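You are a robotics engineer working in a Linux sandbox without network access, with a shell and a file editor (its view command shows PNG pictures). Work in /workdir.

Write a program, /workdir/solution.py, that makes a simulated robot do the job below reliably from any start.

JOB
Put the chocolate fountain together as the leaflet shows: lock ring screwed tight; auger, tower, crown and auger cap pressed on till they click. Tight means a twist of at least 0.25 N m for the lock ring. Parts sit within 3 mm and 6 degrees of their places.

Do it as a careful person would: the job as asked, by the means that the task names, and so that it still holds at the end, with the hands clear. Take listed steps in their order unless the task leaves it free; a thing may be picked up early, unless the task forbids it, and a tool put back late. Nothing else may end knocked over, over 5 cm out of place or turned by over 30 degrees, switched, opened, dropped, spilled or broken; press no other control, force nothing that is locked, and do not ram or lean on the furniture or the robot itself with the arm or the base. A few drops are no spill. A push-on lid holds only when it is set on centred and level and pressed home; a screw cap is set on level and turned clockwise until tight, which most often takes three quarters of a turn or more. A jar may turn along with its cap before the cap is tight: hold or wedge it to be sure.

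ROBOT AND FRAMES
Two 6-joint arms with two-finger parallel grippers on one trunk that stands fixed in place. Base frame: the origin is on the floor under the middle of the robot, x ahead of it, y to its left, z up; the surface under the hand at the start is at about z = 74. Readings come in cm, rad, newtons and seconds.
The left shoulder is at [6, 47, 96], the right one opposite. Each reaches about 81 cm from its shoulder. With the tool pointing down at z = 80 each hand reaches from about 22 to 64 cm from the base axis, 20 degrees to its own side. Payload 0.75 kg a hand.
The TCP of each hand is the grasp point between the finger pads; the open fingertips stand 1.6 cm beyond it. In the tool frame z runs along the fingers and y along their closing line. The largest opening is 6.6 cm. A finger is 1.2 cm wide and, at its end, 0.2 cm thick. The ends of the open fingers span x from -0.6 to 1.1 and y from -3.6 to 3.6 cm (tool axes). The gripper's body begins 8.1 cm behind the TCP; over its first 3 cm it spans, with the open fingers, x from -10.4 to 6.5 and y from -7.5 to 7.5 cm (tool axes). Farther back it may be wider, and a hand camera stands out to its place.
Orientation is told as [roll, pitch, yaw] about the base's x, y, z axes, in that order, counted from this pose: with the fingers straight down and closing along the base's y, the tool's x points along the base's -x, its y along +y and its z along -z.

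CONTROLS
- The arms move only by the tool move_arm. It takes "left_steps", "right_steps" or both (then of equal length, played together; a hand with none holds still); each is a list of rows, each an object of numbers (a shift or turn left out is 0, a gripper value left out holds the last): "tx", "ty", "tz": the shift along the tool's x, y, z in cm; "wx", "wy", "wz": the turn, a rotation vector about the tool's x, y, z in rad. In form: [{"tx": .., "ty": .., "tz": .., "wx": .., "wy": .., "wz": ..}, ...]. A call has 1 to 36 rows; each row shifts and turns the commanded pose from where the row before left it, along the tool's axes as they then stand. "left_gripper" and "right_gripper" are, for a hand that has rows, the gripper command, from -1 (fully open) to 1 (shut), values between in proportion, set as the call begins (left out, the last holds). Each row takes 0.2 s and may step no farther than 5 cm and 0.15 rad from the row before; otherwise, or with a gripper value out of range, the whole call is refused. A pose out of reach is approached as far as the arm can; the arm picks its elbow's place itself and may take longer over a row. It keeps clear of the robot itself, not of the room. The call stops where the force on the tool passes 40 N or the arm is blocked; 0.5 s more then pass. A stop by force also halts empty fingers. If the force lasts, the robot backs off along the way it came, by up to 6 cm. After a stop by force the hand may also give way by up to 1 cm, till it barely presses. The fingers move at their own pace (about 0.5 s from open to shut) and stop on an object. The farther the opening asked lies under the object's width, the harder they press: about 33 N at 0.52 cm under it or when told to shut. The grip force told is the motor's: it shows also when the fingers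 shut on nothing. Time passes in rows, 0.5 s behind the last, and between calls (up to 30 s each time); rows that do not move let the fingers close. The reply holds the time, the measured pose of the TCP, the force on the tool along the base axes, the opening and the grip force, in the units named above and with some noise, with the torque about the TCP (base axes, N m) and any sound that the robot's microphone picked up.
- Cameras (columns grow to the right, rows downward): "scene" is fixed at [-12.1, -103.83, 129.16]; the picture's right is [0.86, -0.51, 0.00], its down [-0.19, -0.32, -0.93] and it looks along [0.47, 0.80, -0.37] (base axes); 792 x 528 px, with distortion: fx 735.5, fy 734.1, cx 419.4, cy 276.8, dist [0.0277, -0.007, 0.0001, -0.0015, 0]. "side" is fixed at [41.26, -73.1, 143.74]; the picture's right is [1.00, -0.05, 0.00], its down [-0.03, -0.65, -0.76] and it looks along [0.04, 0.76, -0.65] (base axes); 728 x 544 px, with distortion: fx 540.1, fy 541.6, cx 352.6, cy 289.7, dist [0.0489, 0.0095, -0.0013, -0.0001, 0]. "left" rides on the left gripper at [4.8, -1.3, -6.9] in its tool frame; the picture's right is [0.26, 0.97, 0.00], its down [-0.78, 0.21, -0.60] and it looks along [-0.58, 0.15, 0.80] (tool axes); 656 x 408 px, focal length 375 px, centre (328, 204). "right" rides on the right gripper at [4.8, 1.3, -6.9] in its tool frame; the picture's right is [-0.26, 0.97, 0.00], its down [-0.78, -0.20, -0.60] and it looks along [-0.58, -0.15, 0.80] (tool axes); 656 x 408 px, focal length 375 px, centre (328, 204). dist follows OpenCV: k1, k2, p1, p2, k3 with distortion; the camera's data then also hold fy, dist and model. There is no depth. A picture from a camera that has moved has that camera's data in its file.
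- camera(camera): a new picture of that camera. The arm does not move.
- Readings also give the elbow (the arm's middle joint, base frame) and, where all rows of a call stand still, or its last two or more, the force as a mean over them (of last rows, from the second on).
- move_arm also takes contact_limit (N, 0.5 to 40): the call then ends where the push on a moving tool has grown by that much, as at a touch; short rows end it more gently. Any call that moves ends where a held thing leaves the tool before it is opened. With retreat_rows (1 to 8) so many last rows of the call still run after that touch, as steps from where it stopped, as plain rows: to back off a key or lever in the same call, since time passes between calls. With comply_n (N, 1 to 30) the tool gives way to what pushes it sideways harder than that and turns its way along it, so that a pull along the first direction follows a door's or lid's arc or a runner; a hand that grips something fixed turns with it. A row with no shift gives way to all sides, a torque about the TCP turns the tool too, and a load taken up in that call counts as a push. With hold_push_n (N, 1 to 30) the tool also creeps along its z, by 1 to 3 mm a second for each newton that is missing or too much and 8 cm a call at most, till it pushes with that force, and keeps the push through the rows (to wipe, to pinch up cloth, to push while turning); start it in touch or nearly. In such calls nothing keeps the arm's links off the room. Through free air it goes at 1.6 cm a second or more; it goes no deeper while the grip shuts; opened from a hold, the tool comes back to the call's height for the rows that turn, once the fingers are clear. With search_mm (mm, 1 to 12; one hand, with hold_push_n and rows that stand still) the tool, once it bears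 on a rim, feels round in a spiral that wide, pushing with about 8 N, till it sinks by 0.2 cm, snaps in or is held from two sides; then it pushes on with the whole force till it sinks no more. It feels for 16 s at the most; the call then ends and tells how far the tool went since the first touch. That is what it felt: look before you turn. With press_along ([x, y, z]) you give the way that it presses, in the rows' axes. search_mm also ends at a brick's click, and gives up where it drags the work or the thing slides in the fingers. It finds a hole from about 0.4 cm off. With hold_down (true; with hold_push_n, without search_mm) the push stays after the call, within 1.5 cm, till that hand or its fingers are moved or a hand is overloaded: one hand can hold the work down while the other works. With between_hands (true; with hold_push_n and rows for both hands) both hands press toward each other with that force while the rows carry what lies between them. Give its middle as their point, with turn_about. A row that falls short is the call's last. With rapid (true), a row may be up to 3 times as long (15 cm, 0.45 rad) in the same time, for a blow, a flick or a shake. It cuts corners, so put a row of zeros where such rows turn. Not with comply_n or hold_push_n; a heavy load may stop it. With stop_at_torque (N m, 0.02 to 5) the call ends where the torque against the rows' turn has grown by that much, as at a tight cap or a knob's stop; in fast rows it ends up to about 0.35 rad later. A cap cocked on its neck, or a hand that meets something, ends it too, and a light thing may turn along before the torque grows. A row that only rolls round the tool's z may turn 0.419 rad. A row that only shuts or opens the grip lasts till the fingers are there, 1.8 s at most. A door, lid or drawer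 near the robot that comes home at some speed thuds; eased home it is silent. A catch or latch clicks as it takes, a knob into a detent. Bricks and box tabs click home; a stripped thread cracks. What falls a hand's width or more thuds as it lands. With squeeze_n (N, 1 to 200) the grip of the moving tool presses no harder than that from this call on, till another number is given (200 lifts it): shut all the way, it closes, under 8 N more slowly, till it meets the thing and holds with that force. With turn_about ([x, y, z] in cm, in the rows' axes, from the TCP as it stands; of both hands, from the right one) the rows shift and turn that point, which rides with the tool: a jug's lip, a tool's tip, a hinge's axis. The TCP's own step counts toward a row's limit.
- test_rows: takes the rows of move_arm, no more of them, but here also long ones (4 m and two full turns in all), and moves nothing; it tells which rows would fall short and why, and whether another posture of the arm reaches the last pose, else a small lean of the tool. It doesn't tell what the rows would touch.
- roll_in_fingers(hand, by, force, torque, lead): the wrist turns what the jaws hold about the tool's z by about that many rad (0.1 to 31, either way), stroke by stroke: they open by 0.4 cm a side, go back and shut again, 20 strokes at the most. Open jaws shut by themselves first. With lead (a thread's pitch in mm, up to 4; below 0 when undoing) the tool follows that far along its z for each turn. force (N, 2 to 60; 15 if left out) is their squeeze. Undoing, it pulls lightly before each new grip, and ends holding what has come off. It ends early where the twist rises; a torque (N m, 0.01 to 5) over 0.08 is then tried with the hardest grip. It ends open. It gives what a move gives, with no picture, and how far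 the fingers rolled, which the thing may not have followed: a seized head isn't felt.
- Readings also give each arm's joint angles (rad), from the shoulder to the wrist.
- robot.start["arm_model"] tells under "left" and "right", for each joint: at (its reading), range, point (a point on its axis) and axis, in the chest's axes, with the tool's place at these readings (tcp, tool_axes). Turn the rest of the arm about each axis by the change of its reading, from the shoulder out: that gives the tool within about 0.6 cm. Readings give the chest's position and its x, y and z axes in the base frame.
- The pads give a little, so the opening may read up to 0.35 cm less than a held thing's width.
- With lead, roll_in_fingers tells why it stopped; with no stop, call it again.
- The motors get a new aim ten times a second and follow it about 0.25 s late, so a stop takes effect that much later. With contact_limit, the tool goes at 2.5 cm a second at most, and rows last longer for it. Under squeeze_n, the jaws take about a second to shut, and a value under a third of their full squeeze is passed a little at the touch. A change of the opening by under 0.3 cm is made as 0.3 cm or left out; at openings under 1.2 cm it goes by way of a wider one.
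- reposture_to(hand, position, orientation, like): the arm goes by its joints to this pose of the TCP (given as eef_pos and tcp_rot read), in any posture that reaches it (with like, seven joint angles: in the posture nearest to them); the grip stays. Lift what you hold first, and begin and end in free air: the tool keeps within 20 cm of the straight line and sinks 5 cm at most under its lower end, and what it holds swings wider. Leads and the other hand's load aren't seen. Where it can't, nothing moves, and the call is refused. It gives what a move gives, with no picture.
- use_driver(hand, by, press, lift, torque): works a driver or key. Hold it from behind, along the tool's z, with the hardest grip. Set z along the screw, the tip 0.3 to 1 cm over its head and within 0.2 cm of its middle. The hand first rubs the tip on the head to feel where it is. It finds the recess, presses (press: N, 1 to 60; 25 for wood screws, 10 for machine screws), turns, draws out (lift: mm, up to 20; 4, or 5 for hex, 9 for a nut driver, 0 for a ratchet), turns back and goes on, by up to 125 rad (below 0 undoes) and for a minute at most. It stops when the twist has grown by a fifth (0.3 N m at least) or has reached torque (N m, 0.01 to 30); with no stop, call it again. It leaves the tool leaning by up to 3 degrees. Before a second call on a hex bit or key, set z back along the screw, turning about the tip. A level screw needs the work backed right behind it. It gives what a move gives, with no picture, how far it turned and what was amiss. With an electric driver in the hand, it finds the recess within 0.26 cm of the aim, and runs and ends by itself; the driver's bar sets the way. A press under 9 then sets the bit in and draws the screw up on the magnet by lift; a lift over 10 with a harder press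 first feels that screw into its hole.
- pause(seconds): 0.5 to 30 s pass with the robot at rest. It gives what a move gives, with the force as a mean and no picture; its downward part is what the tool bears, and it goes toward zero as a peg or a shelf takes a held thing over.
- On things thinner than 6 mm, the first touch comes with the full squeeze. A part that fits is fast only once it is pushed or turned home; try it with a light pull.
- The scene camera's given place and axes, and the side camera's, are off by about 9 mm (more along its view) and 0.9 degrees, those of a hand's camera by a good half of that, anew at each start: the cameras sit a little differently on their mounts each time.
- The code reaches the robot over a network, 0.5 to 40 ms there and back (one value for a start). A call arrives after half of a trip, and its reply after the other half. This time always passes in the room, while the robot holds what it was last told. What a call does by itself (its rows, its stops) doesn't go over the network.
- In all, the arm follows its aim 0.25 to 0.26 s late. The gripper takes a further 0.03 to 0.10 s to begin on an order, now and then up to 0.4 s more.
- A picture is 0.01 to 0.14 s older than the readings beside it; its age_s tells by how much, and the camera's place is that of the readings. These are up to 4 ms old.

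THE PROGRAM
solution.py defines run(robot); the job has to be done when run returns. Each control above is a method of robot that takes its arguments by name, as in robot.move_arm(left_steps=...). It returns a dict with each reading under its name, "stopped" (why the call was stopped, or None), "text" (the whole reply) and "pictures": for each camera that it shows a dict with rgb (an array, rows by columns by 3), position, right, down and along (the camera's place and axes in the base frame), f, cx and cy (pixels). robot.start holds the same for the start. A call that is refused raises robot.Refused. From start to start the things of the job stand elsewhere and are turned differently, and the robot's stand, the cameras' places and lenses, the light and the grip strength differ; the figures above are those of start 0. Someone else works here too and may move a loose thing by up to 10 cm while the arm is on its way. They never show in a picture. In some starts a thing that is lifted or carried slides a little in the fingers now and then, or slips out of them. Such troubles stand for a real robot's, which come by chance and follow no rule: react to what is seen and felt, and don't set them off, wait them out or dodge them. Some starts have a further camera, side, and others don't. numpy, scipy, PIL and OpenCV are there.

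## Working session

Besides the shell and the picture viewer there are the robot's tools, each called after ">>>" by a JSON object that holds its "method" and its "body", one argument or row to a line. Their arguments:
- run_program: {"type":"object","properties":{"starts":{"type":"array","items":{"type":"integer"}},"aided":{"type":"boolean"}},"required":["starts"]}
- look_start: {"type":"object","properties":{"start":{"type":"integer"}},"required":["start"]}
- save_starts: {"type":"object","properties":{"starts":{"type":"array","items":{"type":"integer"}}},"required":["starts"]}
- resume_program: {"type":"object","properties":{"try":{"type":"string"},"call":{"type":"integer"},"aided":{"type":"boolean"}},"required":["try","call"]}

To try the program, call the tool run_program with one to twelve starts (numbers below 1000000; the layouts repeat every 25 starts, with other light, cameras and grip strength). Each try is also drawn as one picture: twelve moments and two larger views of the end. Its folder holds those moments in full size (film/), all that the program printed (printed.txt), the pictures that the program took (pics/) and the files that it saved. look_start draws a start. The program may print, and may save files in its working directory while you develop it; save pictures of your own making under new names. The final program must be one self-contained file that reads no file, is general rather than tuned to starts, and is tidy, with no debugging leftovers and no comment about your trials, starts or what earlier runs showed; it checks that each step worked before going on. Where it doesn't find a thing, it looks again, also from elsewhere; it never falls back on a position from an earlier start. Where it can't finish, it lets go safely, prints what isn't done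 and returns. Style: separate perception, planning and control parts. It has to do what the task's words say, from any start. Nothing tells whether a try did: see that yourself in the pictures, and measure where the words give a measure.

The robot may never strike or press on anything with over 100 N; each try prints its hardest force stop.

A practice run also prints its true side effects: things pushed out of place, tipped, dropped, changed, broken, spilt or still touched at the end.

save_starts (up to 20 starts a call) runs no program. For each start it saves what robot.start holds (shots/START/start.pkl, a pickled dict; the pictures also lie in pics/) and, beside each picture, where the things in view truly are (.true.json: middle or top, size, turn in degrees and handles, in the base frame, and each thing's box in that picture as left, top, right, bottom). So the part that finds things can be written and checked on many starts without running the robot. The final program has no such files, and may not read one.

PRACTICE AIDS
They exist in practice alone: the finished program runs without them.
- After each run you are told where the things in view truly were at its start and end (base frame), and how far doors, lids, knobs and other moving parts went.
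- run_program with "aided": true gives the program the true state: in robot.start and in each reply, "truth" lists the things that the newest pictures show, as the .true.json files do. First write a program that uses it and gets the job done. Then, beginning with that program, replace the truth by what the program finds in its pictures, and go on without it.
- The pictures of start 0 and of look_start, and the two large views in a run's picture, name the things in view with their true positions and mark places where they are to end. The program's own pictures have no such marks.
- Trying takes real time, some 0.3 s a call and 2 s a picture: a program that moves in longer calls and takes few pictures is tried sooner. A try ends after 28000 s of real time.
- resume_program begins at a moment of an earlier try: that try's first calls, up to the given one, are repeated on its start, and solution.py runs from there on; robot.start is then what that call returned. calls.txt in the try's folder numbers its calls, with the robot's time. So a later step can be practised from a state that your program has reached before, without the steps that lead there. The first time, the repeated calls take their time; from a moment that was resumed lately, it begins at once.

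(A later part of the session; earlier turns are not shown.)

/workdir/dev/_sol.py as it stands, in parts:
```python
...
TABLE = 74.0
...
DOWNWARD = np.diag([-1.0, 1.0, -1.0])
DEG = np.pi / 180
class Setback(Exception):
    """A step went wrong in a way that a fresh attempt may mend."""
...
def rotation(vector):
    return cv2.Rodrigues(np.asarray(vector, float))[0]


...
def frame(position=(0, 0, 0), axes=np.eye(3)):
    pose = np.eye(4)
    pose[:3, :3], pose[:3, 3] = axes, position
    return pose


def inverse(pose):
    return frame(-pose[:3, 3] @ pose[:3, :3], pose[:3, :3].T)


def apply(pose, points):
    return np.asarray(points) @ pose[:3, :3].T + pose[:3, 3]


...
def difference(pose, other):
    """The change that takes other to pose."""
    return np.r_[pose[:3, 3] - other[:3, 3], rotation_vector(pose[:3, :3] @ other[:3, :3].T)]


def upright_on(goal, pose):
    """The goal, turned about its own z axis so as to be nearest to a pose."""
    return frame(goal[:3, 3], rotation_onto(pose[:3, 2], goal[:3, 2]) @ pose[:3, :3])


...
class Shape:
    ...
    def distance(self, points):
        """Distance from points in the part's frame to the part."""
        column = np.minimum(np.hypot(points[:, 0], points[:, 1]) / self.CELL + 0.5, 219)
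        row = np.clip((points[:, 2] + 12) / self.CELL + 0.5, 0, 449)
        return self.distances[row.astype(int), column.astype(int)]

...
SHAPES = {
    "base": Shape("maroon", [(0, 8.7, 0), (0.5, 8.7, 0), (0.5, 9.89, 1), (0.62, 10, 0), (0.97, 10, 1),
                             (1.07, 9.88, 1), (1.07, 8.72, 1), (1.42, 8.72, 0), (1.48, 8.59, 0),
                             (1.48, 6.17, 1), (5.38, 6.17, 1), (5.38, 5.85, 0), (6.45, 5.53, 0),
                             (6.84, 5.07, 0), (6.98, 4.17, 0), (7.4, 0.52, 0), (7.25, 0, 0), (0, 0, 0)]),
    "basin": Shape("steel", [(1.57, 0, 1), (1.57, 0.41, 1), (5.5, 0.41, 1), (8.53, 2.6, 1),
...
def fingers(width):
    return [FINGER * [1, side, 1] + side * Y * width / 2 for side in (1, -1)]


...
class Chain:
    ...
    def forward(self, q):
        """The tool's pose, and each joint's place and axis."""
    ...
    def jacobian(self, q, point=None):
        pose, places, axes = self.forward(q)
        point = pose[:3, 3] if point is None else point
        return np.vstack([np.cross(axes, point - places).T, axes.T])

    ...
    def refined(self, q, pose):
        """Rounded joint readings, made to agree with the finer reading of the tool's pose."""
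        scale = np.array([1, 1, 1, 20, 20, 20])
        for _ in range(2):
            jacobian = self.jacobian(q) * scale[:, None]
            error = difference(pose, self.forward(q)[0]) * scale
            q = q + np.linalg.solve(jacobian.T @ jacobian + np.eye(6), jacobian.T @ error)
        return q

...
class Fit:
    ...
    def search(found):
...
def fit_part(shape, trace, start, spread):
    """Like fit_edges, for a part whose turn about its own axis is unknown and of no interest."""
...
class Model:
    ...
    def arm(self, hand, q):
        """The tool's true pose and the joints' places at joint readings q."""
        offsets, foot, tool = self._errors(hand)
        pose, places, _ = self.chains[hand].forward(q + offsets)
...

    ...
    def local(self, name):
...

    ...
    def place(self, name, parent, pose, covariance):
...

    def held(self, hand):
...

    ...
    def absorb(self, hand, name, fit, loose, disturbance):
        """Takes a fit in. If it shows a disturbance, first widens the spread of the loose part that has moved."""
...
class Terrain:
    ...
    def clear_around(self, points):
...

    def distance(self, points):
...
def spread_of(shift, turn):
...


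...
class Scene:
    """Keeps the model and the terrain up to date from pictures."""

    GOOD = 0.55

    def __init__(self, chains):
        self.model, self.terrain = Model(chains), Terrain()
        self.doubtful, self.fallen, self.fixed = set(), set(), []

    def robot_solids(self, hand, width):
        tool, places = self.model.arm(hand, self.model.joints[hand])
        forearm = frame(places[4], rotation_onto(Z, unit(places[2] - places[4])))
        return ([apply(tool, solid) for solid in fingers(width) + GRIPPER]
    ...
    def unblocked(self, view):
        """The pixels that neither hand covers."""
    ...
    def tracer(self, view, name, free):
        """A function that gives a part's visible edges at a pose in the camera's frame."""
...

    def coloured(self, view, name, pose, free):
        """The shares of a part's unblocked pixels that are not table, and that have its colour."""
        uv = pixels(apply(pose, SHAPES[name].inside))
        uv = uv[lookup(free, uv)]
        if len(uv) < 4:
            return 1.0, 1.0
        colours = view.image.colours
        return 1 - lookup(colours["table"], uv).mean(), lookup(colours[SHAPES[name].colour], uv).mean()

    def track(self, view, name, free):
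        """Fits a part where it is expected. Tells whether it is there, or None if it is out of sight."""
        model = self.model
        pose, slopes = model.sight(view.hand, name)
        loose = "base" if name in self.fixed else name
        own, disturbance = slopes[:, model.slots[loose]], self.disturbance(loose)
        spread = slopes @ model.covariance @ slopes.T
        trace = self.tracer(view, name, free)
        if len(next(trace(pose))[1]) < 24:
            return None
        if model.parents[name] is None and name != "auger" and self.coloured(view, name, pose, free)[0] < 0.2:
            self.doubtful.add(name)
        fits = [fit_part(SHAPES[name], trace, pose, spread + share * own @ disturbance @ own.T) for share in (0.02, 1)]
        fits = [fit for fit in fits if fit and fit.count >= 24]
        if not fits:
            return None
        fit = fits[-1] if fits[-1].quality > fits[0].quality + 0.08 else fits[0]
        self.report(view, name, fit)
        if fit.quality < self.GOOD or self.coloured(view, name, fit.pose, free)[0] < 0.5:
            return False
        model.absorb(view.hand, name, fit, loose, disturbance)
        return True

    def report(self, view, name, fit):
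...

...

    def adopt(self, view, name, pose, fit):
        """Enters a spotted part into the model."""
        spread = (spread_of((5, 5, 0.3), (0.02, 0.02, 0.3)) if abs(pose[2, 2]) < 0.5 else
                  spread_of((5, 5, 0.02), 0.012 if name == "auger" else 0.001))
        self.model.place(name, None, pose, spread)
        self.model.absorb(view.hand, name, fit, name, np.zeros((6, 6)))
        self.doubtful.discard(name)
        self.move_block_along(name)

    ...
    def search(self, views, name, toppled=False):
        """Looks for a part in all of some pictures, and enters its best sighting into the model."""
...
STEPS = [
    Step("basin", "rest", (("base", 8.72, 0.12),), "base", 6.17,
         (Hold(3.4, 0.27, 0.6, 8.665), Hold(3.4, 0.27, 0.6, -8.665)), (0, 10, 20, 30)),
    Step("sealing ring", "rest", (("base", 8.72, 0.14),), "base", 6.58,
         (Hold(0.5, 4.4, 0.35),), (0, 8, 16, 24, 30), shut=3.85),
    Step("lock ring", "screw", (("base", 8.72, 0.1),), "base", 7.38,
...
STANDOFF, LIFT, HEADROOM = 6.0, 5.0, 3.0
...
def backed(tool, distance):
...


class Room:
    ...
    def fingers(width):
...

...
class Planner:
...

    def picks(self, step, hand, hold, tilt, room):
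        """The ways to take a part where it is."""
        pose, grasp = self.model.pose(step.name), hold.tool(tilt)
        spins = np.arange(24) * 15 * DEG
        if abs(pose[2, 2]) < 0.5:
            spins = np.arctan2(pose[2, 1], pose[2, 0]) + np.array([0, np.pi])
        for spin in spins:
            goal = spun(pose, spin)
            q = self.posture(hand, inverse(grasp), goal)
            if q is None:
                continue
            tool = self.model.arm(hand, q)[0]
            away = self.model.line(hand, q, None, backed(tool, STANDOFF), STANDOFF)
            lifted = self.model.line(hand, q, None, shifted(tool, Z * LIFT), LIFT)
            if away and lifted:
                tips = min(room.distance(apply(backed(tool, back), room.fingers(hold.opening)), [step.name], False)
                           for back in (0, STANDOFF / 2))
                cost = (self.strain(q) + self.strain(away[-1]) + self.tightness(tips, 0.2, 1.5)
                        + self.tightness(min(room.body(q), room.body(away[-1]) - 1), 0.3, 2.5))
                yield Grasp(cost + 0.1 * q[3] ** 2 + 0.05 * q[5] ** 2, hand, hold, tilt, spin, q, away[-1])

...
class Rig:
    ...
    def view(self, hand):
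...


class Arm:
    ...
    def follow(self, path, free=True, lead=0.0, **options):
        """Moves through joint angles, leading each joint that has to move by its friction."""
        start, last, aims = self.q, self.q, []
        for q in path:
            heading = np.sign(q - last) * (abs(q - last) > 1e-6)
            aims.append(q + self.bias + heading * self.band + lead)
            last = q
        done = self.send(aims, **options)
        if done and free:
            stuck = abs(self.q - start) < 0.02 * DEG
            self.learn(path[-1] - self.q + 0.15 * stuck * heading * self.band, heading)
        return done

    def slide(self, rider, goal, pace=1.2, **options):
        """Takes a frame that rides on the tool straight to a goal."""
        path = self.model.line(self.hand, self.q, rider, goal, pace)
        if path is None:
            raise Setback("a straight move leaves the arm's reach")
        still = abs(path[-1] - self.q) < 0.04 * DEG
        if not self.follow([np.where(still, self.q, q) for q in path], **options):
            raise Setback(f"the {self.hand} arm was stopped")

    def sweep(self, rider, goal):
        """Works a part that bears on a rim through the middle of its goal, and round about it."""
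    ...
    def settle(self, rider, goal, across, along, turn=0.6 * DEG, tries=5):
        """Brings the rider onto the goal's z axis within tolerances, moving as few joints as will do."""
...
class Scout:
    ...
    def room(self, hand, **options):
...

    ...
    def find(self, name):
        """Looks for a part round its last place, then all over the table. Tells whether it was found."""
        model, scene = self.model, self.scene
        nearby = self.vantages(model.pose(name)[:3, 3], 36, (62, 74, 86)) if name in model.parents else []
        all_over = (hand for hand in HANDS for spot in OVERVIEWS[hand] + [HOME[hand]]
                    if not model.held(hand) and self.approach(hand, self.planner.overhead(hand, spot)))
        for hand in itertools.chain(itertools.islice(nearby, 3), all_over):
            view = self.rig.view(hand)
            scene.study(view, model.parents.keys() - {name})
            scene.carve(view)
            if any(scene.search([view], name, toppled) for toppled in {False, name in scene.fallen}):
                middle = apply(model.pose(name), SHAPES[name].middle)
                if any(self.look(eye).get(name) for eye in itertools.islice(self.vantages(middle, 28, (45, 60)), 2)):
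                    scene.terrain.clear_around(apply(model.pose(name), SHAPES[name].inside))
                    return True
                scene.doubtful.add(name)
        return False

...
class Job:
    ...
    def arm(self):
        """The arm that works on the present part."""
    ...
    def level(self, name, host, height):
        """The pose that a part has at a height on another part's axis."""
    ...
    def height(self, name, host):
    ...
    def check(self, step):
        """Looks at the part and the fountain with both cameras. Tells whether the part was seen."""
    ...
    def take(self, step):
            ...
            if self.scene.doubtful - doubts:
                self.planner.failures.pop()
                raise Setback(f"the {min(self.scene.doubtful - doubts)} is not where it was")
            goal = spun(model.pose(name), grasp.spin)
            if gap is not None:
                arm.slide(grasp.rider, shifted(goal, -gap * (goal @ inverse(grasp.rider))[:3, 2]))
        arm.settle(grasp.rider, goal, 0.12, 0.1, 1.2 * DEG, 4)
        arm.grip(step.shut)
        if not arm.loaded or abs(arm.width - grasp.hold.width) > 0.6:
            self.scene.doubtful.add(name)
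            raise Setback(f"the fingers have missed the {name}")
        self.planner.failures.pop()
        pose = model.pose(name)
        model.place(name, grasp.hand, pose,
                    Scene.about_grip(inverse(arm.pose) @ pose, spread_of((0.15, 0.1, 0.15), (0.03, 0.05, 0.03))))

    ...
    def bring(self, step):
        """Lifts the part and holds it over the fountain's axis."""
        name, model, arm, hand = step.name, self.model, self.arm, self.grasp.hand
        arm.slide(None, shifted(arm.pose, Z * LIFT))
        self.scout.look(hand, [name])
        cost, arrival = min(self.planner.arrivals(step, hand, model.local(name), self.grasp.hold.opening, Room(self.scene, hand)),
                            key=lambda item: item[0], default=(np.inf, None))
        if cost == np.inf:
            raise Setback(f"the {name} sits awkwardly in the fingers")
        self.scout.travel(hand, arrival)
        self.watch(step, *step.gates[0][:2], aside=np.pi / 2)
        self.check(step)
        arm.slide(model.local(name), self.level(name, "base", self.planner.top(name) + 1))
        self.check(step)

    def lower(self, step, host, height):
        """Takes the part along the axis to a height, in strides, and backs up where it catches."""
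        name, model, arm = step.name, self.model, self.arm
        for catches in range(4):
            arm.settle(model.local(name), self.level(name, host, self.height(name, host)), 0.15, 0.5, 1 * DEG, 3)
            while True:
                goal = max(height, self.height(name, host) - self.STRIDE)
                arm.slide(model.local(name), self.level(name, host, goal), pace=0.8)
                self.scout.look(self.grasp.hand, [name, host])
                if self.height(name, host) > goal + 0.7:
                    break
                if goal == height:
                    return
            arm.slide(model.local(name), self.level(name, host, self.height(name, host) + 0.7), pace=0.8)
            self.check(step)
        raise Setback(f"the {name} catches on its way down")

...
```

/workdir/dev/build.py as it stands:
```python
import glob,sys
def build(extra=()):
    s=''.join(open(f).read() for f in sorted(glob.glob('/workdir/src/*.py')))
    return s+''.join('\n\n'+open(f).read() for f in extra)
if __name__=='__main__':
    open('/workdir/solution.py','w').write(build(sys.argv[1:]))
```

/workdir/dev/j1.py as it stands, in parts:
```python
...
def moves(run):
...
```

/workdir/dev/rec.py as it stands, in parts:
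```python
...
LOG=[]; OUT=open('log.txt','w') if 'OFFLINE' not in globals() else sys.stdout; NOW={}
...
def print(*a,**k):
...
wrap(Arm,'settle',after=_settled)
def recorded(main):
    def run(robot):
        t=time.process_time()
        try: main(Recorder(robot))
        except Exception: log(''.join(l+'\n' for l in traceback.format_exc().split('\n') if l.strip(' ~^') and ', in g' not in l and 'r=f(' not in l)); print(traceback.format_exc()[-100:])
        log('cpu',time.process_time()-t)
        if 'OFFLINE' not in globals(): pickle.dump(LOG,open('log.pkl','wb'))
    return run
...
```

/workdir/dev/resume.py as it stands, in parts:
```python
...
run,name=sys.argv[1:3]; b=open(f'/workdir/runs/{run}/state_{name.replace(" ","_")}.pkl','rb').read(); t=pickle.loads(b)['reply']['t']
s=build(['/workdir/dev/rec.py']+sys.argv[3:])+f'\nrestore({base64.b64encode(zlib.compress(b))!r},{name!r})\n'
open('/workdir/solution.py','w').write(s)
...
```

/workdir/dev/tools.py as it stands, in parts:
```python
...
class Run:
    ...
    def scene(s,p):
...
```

```bash
cd /workdir/dev; cat > j2.py <<'E'
from j1 import *
M=[]
for run in ['022_start1','022_start2','022_start3','022_start4','013_start0','012_start0']:
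    ms=[m for m in moves(run) if m['h']=='left']
    for k,m in enumerate(ms): m['run']=run; m['k']=k; m['dq']=np.degrees(m['q']-m['q0']); m['e']=np.degrees(m['a']-m['q']); m['prev']=ms[k-1]
    M+=[m for m in ms if not m['stopped']]
def free(m): return m['rows']==0 or m['z']>85.5 or m['ff']<1
for kind,sel in (('repo',lambda m:m['rows']==0),('rows',lambda m:m['rows']>0)):
  for j in range(6):
    S=[m for m in M if sel(m) and free(m) and abs(m['dq'][j])>0.7]
    def tq(m):
        p,pl,ax=m['ch'].forward(m['q']); return np.hypot(*(p[:2,3]-pl[0][:2]))/50
    A=np.array([[1,np.sign(m['dq'][j])] for m in S]); y=np.array([m['e'][j] for m in S]); c=np.linalg.lstsq(A,y,rcond=None)[0]
    for m,r in zip(S,y-A@c): m['r%d'%j]=r
    print(kind,j,len(S),c,'sd %.2f'%np.std(y-A@c))
# cartesian residuals where joints 2,3,5 all moved
for lo,hi in((0,50),(50,75),(75,180)):
    S=[m for m in M if all('r%d'%j in m for j in(1,2,4)) and lo<np.degrees(m['q'][2])<hi]
    R=np.array([[m['r%d'%j] for j in(1,2,4)] for m in S]); C=[]
    for m,r in zip(S,R):
        v=m['ch'].jacobian(m['q'])[:,[1,2,4]]@np.radians(r); az=-m['q'][0]; C.append([v[0]*np.cos(az)+v[1]*np.sin(az),v[2],r.sum()])
    C=np.array(C); print(lo,len(S),'joint mean',R.mean(0),'sd',R.std(0),'corr',np.corrcoef(R.T)[[0,0,1],[1,2,2]],'cart sd',C.std(0),'corr',np.corrcoef(C.T)[[0,0,1],[1,2,2]])
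for j in range(6):
    P=np.array([(m['r%d'%j],m['prev']['r%d'%j]) for m in M if m['rows'] and 'r%d'%j in m and 'r%d'%j in m['prev']]); print('autocorr',j,len(P),np.corrcoef(P.T)[0,1].round(2),end='; ')
E
python j2.py
```

```text
repo 0 107 [-0.08  0.12] sd 0.22
repo 1 145 [-0.96  0.55] sd 0.38
repo 2 147 [-0.58  0.56] sd 0.23
repo 3 122 [-0.01  0.15] sd 0.20
repo 4 132 [0.02 0.28] sd 0.20
repo 5 125 [-0.02  0.35] sd 0.24
rows 0 11 [0.06 0.16] sd 0.07
rows 1 90 [-1.27  0.87] sd 0.28
rows 2 90 [-0.64  0.42] sd 0.41
rows 3 29 [ 0.08 -0.25] sd 0.47
rows 4 99 [-0.13  0.06] sd 0.25
rows 5 31 [ 0.03 -0.07] sd 0.51
0 23 joint mean [ 0.   -0.01 -0.04] sd [0.29 0.45 0.23] corr [-0.39  0.41 -0.63] cart sd [0.12 0.32 0.4 ] corr [ 0.59 -0.81 -0.9 ]
50 88 joint mean [-0.17  0.   -0.  ] sd [0.21 0.32 0.24] corr [-0.75  0.52 -0.71] cart sd [0.1  0.12 0.22] corr [ 0.12 -0.37 -0.71]
75 86 joint mean [0.24 0.03 0.01] sd [0.33 0.19 0.18] corr [ 0.    0.36 -0.38] cart sd [0.12 0.22 0.44] corr [ 0.41 -0.31 -0.88]
autocorr 0 1 nan; autocorr 1 56 0.47; autocorr 2 49 0.25; autocorr 3 13 -0.29; autocorr 4 55 0.31; autocorr 5 11 -0.15; 
numpy/lib/_function_base_impl.py:3057: RuntimeWarning: Degrees of freedom <= 0 for slice
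  c = cov(x, y, rowvar, dtype=dtype)
numpy/lib/_function_base_impl.py:2914: RuntimeWarning: divide by zero encountered in divide
  c *= np.true_divide(1, fact)
numpy/lib/_function_base_impl.py:2914: RuntimeWarning: invalid value encountered in multiply
  c *= np.true_divide(1, fact)
```

```bash
cd /workdir/dev; cat x4.py; head -50 ../runs/020_start0/log.txt | cut -c1-120 | tail -32
```

```text
def main(robot):
    rig=Rig(robot); arm=rig.arms['right']; D=np.degrees
    q=np.radians([52,32,76,4,28,-5.]); arm.swing(q+.05); arm.swing(q)
    def show(tag): log(tag,D(arm.q-q))
    show('start')
    for i in range(6): arm.send([],rest=1); show('zero')
    for i in range(2): rig.note(robot.pause(seconds=1)); show('pause')
    for i in range(2): arm.send([],rest=5); show('zero5')
    def repo(aim):
        pose=arm.chain.forward(aim)[0]; ang=Rotation.from_matrix(pose[:3,:3]@DOWNWARD).as_euler('xyz')
        rig.note(robot.reposture_to(hand='right',position=pose[:3,3].tolist(),orientation=ang.tolist(),like=np.insert(aim,2,0).tolist())); arm.aim=pose
    for tag,go in (('repo',repo),('move',lambda a: arm.send([a]))):
        repo(q-.03)
        for k in [0,1,2,3,4,5,6,7,8,7,6,5,4,3,2,1,0,-1,-2]:
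            aim=q+k*.2*DEG; go(aim); log(tag,k,'lag',D(aim-arm.q))
run=recorded(main)
pause [-0.20  0.19  0.15 -0.59  0.07  0.13]
  #11 t=11.8 move r5 (44.69 3.06 94.33) F(-1 0 -3) T-0.04 w 6.61 0.0
zero5 [-0.20  0.19  0.15 -0.59  0.07  0.13]
  #12 t=13.3 move r5 (44.69 3.06 94.33) F(0 0 -3) T-0.06 w 6.61 0.0
zero5 [-0.20  0.19  0.15 -0.59  0.07  0.13]
  #13 t=14.1 repo r0 (46.44 2.53 95.34) F(-2 -1 -4) T-0.03 w 6.61 0.1
  #14 t=14.9 repo r0 (44.61 3.18 94.06) F(1 1 2) T0.09 w 6.61 0.1
repo 0 lag [ 0.09 -0.56  0.09  0.49 -0.23 -0.03]
  #15 t=15.6 repo r0 (44.37 3.07 93.43) F(-1 -0 2) T0.09 w 6.61 0.1
repo 1 lag [ 0.28 -0.56 -0.30  0.04  0.05  0.25]
  #16 t=16.3 repo r0 (44.14 3.11 93.19) F(1 -1 2) T0.09 w 6.61 0.0
repo 2 lag [ 0.31 -0.45 -0.24  0.17  0.09  0.01]
  #17 t=17.1 repo r0 (43.85 3.11 92.73) F(1 -2 1) T0.02 w 6.61 0.2
repo 3 lag [ 0.28 -0.50 -0.17  0.52 -0.12 -0.48]
  #18 t=17.8 repo r0 (43.58 3.19 92.34) F(1 -0 2) T-0.05 w 6.61 0.1
repo 4 lag [ 0.40 -0.52 -0.19 -0.34  0.11  0.25]
  #19 t=18.5 repo r0 (43.23 3.24 91.92) F(-0 -0 3) T0.01 w 6.61 0.0
repo 5 lag [ 0.31 -0.56 -0.09  0.02 -0.11  0.37]
  #20 t=19.2 repo r0 (42.94 3.22 91.44) F(1 -0 2) T0.07 w 6.61 0.1
repo 6 lag [ 0.33 -0.54 -0.29  0.10  0.11  0.40]
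  #21 t=20.0 repo r0 (42.64 3.28 91.13) F(0 1 3) T0.07 w 6.61 0.1
repo 7 lag [ 0.28 -0.48 -0.28  0.25  0.20  0.18]
  #22 t=20.7 repo r0 (42.30 3.30 90.76) F(1 1 2) T0.05 w 6.61 0.0
repo 8 lag [ 0.22 -0.46 -0.20  0.52 -0.01 -0.23]
  #23 t=21.4 repo r0 (42.28 3.24 90.65) F(-1 -2 1) T0.04 w 6.61 0.1
repo 7 lag [ 0.04 -0.75 -0.31  0.33 -0.55 -0.43]
  #24 t=22.2 repo r0 (42.37 3.26 90.73) F(-4 -5 0) T-0.03 w 6.61 0.0
repo 6 lag [-0.12 -0.88 -0.64  0.16 -0.30 -0.46]
  #25 t=22.9 repo r0 (42.45 3.35 90.82) F(-1 -1 0) T-0.03 w 6.61 0.1
repo 5 lag [-0.33 -1.13 -0.72  0.06 -0.25 -0.39]
  #26 t=23.6 repo r0 (42.68 3.18 90.81) F(-1 -2 -1) T0.02 w 6.61 0.1
repo 4 lag [-0.24 -1.34 -0.90 -0.27 -0.48  0.10]
```

```bash
cd /workdir/dev; cat > j3.py <<'E'
from j1 import *
ms=moves('020_start0'); ch=ms[0]['ch']
R=[m for m in ms if m['rows']==0][4:13]; k=[i for i,m in enumerate(ms) if m['rows']==0][-1]; V=ms[k+1:k+10]
print('move lags'); print(np.degrees([m['a']-m['q'] for m in V]))
for tag,S in(('repo',R),('move',V)):
    E=np.array([difference(ch.forward(m['a'])[0],ch.forward(m['q'])[0]) for m in S[1:]])*[1,1,1,57.3,57.3,57.3]; print(tag,'cart sd',E.std(0))
    W=np.array([ch.forward(m['a'])[1][4]-ch.forward(m['q'])[1][4] for m in S[1:]]); print('wrist sd',W.std(0))
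    for pr,ar in((9,9),(1,9),(9,2),(1,2)):
        lag=[]
        for m in S[1:]:
            p=ch.forward(m['a'])[0]; ang=Rotation.from_matrix(p[:3,:3]@DOWNWARD).as_euler('xyz')
            p=frame(p[:3,3].round(pr),Rotation.from_euler('xyz',ang.round(ar)).as_matrix()@DOWNWARD); lag.append(ch.refined(ch.refined(m['a'],p),p)-m['q'])
        print(tag,pr,ar,np.degrees(lag).std(0))
E
python j3.py
```

```text
move lags
[[ 0.26 -0.32 -0.19  0.79 -0.18  0.04]
 [ 0.41 -0.34 -0.3  -0.3  -0.07  0.35]
 [ 0.41 -0.34 -0.61 -0.09  0.27  0.49]
 [ 0.33 -0.26 -0.68  0.08  0.25  0.12]
 [ 0.34 -0.48 -0.46 -0.02 -0.35 -0.06]
 [ 0.3  -0.48 -0.26  0.07  0.05  0.15]
 [ 0.23 -0.56 -0.19  0.35 -0.3  -0.08]
 [ 0.3  -0.53 -0.15  0.56  0.01 -0.12]
 [ 0.35 -0.4  -0.4   0.08  0.18  0.14]]
repo cart sd [0.12 0.02 0.16 0.25 0.27 0.15]
wrist sd [0.07 0.06 0.09]
repo 9 9 [0.1  0.09 0.07 0.26 0.22 0.33]
repo 1 9 [0.1  0.1  0.12 0.26 0.22 0.32]
repo 9 2 [0.12 0.12 0.16 0.51 0.36 0.52]
repo 1 2 [0.11 0.13 0.17 0.49 0.36 0.5 ]
move cart sd [0.06 0.05 0.09 0.17 0.22 0.07]
wrist sd [0.03 0.06 0.05]
move 9 9 [0.06 0.1  0.18 0.24 0.22 0.2 ]
move 1 9 [0.05 0.11 0.19 0.24 0.21 0.18]
move 9 2 [0.11 0.13 0.27 0.59 0.39 0.68]
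move 1 2 [0.11 0.13 0.27 0.58 0.39 0.66]
```

```bash
cd /workdir; cat > dev/ed.py <<'E'
def sub(f,a,b):
    f={'B':'1_base','P':'2_perception','L':'3_planning','C':'4_control','J':'5_job'}.get(f,f); f=f if '/' in f else f'/workdir/src/{f}.py'
    s=open(f).read(); assert s.count(a)==1,(f,a,s.count(a)); open(f,'w').write(s.replace(a,b))
def between(f,a,b,new):
    f={'B':'1_base','P':'2_perception','L':'3_planning','C':'4_control','J':'5_job'}.get(f,f); f=f if '/' in f else f'/workdir/src/{f}.py'
    s=open(f).read(); assert s.count(a)==1,(f,a,s.count(a)); i=s.index(a); j=s.index(b,i) if b else len(s); open(f,'w').write(s[:i]+new+s[j:])
E
cd dev; python - <<'E'
from ed import *
sub('P','''        if model.parents[name] is None and name != "auger" and self.coloured(view, name, pose, free)[0] < 0.2:
            self.doubtful.add(name)
''','')
sub('P','''        if fit.quality < self.GOOD or self.coloured(view, name, fit.pose, free)[0] < 0.5:
            return False
''','''        covered = self.coloured(view, name, fit.pose, free)[0]
        if fit.quality < (self.GOOD if covered > 0.5 else self.SURE):
            if covered < 0.2 and fit.quality < 0.4 and model.parents[name] is None and name != "auger":
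                self.doubtful.add(name)
            return False
''')
sub('P',"    GOOD = 0.55\n","    GOOD, SURE = 0.55, 0.72\n")
sub('P','''    def adopt(self, view''','''    def search_fountain(self, view, name, heights):
        """Looks for a fallen part on the fountain's axis and in the basin, and enters it into the model."""
        model, shape, free = self.model, SHAPES[name], self.unblocked(view)
        camera, base = model.camera(view.hand), model.pose("base")
        poses = [base @ frame(Z * height) for height in heights]
        if "basin" in self.fixed and shape.colour != "steel":
            floor = [base @ frame(axes=rotation(angle * Z)) @ frame([radius, 0, 6.6 + slope * 1.5], rotation(-slope * Y))
                     for angle in np.arange(36) * 10 * DEG for radius in np.arange(1.5 + shape.radius, 7.5, 0.7)
                     for slope in [np.clip((radius + shape.radius - 5.5) * 0.12, 0, 0.6)]]
            poses += sorted(floor, key=lambda pose: -self.coloured(view, name, inverse(camera) @ pose, free, 0.0)[1])[:6]
        turn, spread = np.kron(np.eye(2), camera[:3, :3].T), spread_of((0.4, 0.4, 0.4), (0.12, 0.12, 0.001))
        fits = [(fit_part(shape, self.tracer(view, name, free), inverse(camera) @ pose, turn @ spread @ turn.T), pose)
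                for pose in poses]
        fits = [(fit, pose) for fit, pose in fits if fit and fit.count >= 40 and fit.quality > 0.62
                and self.coloured(view, name, fit.pose, free)[1] > 0.4]
        if not fits:
            return False
        fit, pose = max(fits, key=lambda item: item[0].quality)
        self.report(view, name + " on fountain", fit)
        model.place(name, "base", pose, spread)
        model.absorb(view.hand, name, fit, name, np.zeros((6, 6)))
        self.doubtful.discard(name)
        return True

    def adopt(self, view''')
sub('P','''    def coloured(self, view, name, pose, free):''','''    def coloured(self, view, name, pose, free, unseen=1.0):''')
sub('P',"            return 1.0, 1.0\n","            return unseen, unseen\n")
sub('L',"tips = min(room.distance(apply(backed(tool, back), room.fingers(hold.opening)), [step.name], False)\n                           for back in (0, STANDOFF / 2))",
 "tips = min(room.distance(apply(backed(tool, back), room.fingers(hold.opening)), [step.name], False)\n                           for back in (0.3, STANDOFF / 2))")
sub('C','''        start, last, aims = self.q, self.q, []
''','''        start, last, aims, heading = self.q, self.q, [], None
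''')
sub('C',"        if done and free:\n","        if done and free and path:\n")
sub('C','''[1]]):
                return False
''','''[1]]):
                raise Setback(f"the {self.hand} arm was stopped")
''')
sub('J',"abs(arm.width - grasp.hold.width) > 0.6","abs(arm.width - (step.shut or grasp.hold.width)) > 0.6")
sub('J','''        pose = model.pose(name)
        model.place(name, grasp.hand''','''        pose = upright_on(model.pose(name), arm.pose @ grasp.rider)
        model.place(name, grasp.hand''')
sub('J','''            if any(scene.search([view], name, toppled) for toppled in {False, name in scene.fallen}):
''','''            if (any(scene.search([view], name, toppled) for toppled in {False, name in scene.fallen})
                    or name in scene.fallen and scene.search_fountain(view, name, self.planner.ledges(name))):
''')
sub('J','''                    scene.terrain.clear_around(apply(model.pose(name), SHAPES[name].inside))
''','''                    scene.terrain.clear_around(apply(model.pose(name), SHAPES[name].inside))
''')
sub('L','''    def picks(self''','''    def ledges(self, name):
        """The heights above the base's foot at which a part may come to rest on the fountain's axis."""
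        step = next(step for step in STEPS if step.name == name)
        stops = [(step.host, step.seat), *(gate[:2] for gate in step.gates)]
        heights = [self.model.pose(host)[2, 3] - TABLE + height for host, height in stops]
        return np.arange(min(heights), max(heights) + 0.5, 0.7)

    def picks(self''')
sub('J','''            for _ in range(2):
                self.check(step)
                arm.settle(model.local(name), self.level(name, host, height + self.HOVER), max(0.05, 0.4 * play), 0.15)
''','''            self.check(step)
            arm.settle(model.local(name), self.level(name, host, height + self.HOVER), 0.08, 0.25, tries=4)
''')
sub('J','''                if goal == height:
''','''                if self.height(name, host) < height + 0.3 or goal == height:
''')
R='/workdir/dev/rec.py'
sub(R,"def recorded(main):",'''MOVES=[]
def _spy(name):
    f=getattr(Arm,name)
    def g(s,path,*a,**k):
        q0,b,w=s.q,s.bias,s.band; r=f(s,path,*a,**k); p=path if name=='follow' else [path]
        if len(p): MOVES.append(dict(kind=name,h=s.hand,q0=q0,path=np.array(p),bias=b,band=w,q=s.q,free=k.get('free',True),done=r,load=s.model.held(s.hand)))
        return r
    setattr(Arm,name,g)
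_spy('follow'); _spy('swing')
def recorded(main):''')
sub(R,"pickle.dump(LOG,open('log.pkl','wb'))","pickle.dump(LOG,open('log.pkl','wb')); pickle.dump(MOVES,open('moves.pkl','wb'))")
E
python build.py rec.py
```

```text
(no output)
```

>>> {"method": "run_program", "body": {
  "starts": [1,2,3,4],
  "aided": true
}}

```text
start 1: the program ran to its end; ended at 639 s after 585 calls; force stops 0; side effects: cf small is still touched; picture: runs/023_start1/film.png
truly, at the start (base frame, cm): fountain base middle [34.7, 3.9, 79.0], turned -29.0 degrees; fountain basin middle [36.3, 26.0, 76.0], turned 172.0 degrees; sealing ring middle [62.3, 9.8, 74.4], turned 117.0 degrees; large tier middle [33.8, -17.9, 75.8], turned 97.0 degrees; medium tier middle [58.3, -13.4, 75.5], turned 66.0 degrees; small tier middle [39.9, -36.0, 75.3], turned 72.0 degrees; lock ring middle [72.8, 30.7, 74.7], turned 33.0 degrees; auger middle [51.5, 33.3, 82.8], turned 93.0 degrees; fountain tower middle [49.5, -22.1, 76.2], turned 157.0 degrees; fountain crown middle [51.6, 1.3, 75.3], turned -87.0 degrees; auger cap middle [59.9, 42.9, 74.9], turned -64.0 degrees; auger block middle [51.5, 33.3, 74.9], turned -87.0 degrees
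truly, at the end (base frame, cm): fountain base middle [34.4, 3.9, 79.0], turned -29.0 degrees; fountain basin middle [34.5, 3.9, 82.2], turned 153.0 degrees; sealing ring middle [34.5, 3.9, 81.0], turned 92.0 degrees; large tier middle [34.4, 3.8, 86.5], turned 67.0 degrees; medium tier middle [34.4, 3.9, 90.2], turned 96.0 degrees; small tier middle [27.1, -40.3, 103.7], turned 110.0 degrees; lock ring middle [34.4, 3.9, 82.1], turned -5.0 degrees; auger middle [34.4, 3.9, 90.9], turned 45.0 degrees; fountain tower middle [34.4, 3.9, 89.6], turned 164.0 degrees; fountain crown middle [43.5, -29.9, 76.7], turned 27.0 degrees; auger cap middle [59.9, 42.9, 74.9], turned -64.0 degrees; basket slat middle [43.5, -45.7, 76.4], turned 0.0 degrees; basket slat middle [43.5, -48.9, 76.4], turned 0.0 degrees; basket slat middle [43.5, -52.1, 76.4], turned 0.0 degrees; slat block middle [43.5, -50.5, 74.9], turned -90.0 degrees; basket slat middle [43.5, -55.3, 76.4], turned 0.0 degrees
crown: the crown does not click
crown: there is no place to put the crown down
crown: there is no place to put the crown down
crown: there is no place to put the crown down
crown: there is no place to put the crown down
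crown: there is no place to put the crown down
crown: there is no place to put the crown down
there is no place to put the crown down
there is no place to put the crown down
there is no place to put the crown down
Not put on: crown, auger cap

start 2: the program ran to its end; ended at 702 s after 674 calls; force stops 0; side effects: none; picture: runs/023_start2/film.png
truly, at the start (base frame, cm): fountain base middle [50.9, 5.9, 79.0], turned -73.0 degrees; fountain basin middle [35.6, 42.9, 76.0], turned 106.0 degrees; sealing ring middle [61.5, 29.4, 74.4], turned 16.0 degrees; large tier middle [32.0, -18.6, 75.8], turned -5.0 degrees; medium tier middle [49.9, -22.0, 75.5], turned 55.0 degrees; small tier middle [33.7, -32.8, 75.3], turned -150.0 degrees; lock ring middle [51.9, 30.4, 74.7], turned 143.0 degrees; auger middle [51.2, 41.9, 82.8], turned 85.0 degrees; fountain tower middle [64.9, -39.4, 76.2], turned 144.0 degrees; fountain crown middle [34.0, 5.7, 75.3], turned 24.0 degrees; auger cap middle [48.4, 20.0, 74.9], turned 36.0 degrees; auger block middle [51.2, 41.9, 74.9], turned -95.0 degrees
truly, at the end (base frame, cm): fountain base middle [50.4, 6.1, 79.0], turned -75.0 degrees; fountain basin middle [50.4, 6.2, 82.2], turned 57.0 degrees; sealing ring middle [50.4, 6.2, 81.0], turned -5.0 degrees; large tier middle [50.4, 6.2, 86.5], turned -104.0 degrees; medium tier middle [50.4, 6.2, 90.2], turned 91.0 degrees; small tier middle [50.4, 6.1, 93.7], turned -9.0 degrees; lock ring middle [50.4, 6.1, 82.1], turned 73.0 degrees; auger middle [50.4, 6.1, 90.9], turned 42.0 degrees; fountain tower middle [50.4, 6.1, 89.6], turned -134.0 degrees; fountain crown middle [50.4, 6.1, 96.7], turned 41.0 degrees; auger cap middle [50.4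, 6.1, 99.1], turned 26.0 degrees; basket slat middle [43.5, -45.7, 76.4], turned 0.0 degrees; basket slat middle [43.5, -48.9, 76.4], turned 0.0 degrees; basket slat middle [43.5, -52.1, 76.4], turned 0.0 degrees; slat block middle [43.5, -50.5, 74.9], turned -90.0 degrees; basket slat middle [43.5, -55.3, 76.4], turned 0.0 degrees
medium tier: the medium tier has slipped out of the fingers
medium tier: the medium tier is not where it was
The fountain is put together.

start 3: the program ran to its end; ended at 637 s after 607 calls; force stops 0; side effects: none; picture: runs/023_start3/film.png
truly, at the start (base frame, cm): fountain base middle [46.3, 9.4, 79.0], turned -84.0 degrees; fountain basin middle [38.5, 28.0, 76.0], turned 90.0 degrees; sealing ring middle [59.3, 38.1, 74.4], turned -131.0 degrees; large tier middle [37.8, -15.6, 75.8], turned 70.0 degrees; medium tier middle [55.7, -8.1, 75.5], turned 0.0 degrees; small tier middle [36.9, -30.9, 75.3], turned -16.0 degrees; lock ring middle [59.0, 24.4, 74.7], turned 101.0 degrees; auger middle [39.4, 45.1, 82.8], turned 72.0 degrees; fountain tower middle [50.5, -30.5, 76.2], turned -176.0 degrees; fountain crown middle [72.3, -21.2, 75.3], turned 43.0 degrees; auger cap middle [48.1, 50.3, 74.9], turned 69.0 degrees; auger block middle [39.4, 45.1, 74.9], turned -108.0 degrees
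truly, at the end (base frame, cm): fountain base middle [46.3, 9.4, 79.0], turned -85.0 degrees; fountain basin middle [46.2, 9.4, 82.2], turned 73.0 degrees; sealing ring middle [46.3, 9.4, 81.0], turned 160.0 degrees; large tier middle [46.2, 9.4, 86.5], turned 63.0 degrees; medium tier middle [46.3, 9.4, 90.2], turned 12.0 degrees; small tier middle [46.2, 9.4, 93.7], turned -9.0 degrees; lock ring middle [46.3, 9.4, 82.1], turned 68.0 degrees; auger middle [46.3, 9.4, 90.9], turned 32.0 degrees; fountain tower middle [46.3, 9.4, 89.6], turned -133.0 degrees; fountain crown middle [46.3, 9.4, 96.7], turned 85.0 degrees; auger cap middle [46.3, 9.4, 99.1], turned 26.0 degrees; auger block middle [39.1, 45.1, 74.9], turned -108.0 degrees; basket slat middle [43.5, -45.7, 76.4], turned 0.0 degrees; basket slat middle [43.5, -48.9, 76.4], turned 0.0 degrees; basket slat middle [43.5, -52.1, 76.4], turned 0.0 degrees; slat block middle [43.5, -50.5, 74.9], turned -90.0 degrees
The fountain is put together.

start 4: the program ran to its end; ended at 695 s after 645 calls; force stops 0; side effects: none; picture: runs/023_start4/film.png
truly, at the start (base frame, cm): fountain base middle [38.0, 5.5, 79.0], turned -49.0 degrees; fountain basin middle [36.9, 29.4, 76.0], turned 87.0 degrees; sealing ring middle [69.3, 25.7, 74.4], turned 39.0 degrees; large tier middle [36.4, -14.0, 75.8], turned 88.0 degrees; medium tier middle [59.8, -7.2, 75.5], turned 95.0 degrees; small tier middle [48.5, -27.4, 75.3], turned 11.0 degrees; lock ring middle [63.0, 7.7, 74.7], turned 53.0 degrees; auger middle [55.4, 42.5, 82.8], turned 70.0 degrees; fountain tower middle [62.1, -32.7, 76.2], turned -73.0 degrees; fountain crown middle [35.0, -26.8, 75.3], turned 60.0 degrees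; auger cap middle [53.0, 24.3, 74.9], turned 31.0 degrees; basket slat middle [43.5, -45.7, 76.4], turned 0.0 degrees
truly, at the end (base frame, cm): fountain base middle [38.0, 5.5, 79.0], turned -47.0 degrees; fountain basin middle [38.0, 5.5, 82.2], turned 60.0 degrees; sealing ring middle [38.0, 5.5, 81.0], turned 6.0 degrees; large tier middle [38.0, 5.5, 86.5], turned 1.0 degrees; medium tier middle [38.0, 5.5, 90.2], turned 118.0 degrees; small tier middle [38.0, 5.5, 93.7], turned 36.0 degrees; lock ring middle [38.0, 5.5, 82.1], turned 24.0 degrees; auger middle [38.0, 5.5, 90.9], turned 24.0 degrees; fountain tower middle [38.0, 5.5, 89.6], turned -118.0 degrees; fountain crown middle [38.0, 5.5, 96.7], turned 70.0 degrees; auger cap middle [38.0, 5.5, 99.1], turned 19.0 degrees; basket slat middle [43.5, -45.7, 76.4], turned 0.0 degrees; basket slat middle [43.5, -48.9, 76.4], turned 0.0 degrees; basket slat middle [43.5, -52.1, 76.4], turned 0.0 degrees; slat block middle [43.5, -50.5, 74.9], turned -90.0 degrees; basket slat middle [43.5, -55.3, 76.4], turned 0.0 degrees
The fountain is put together.
```

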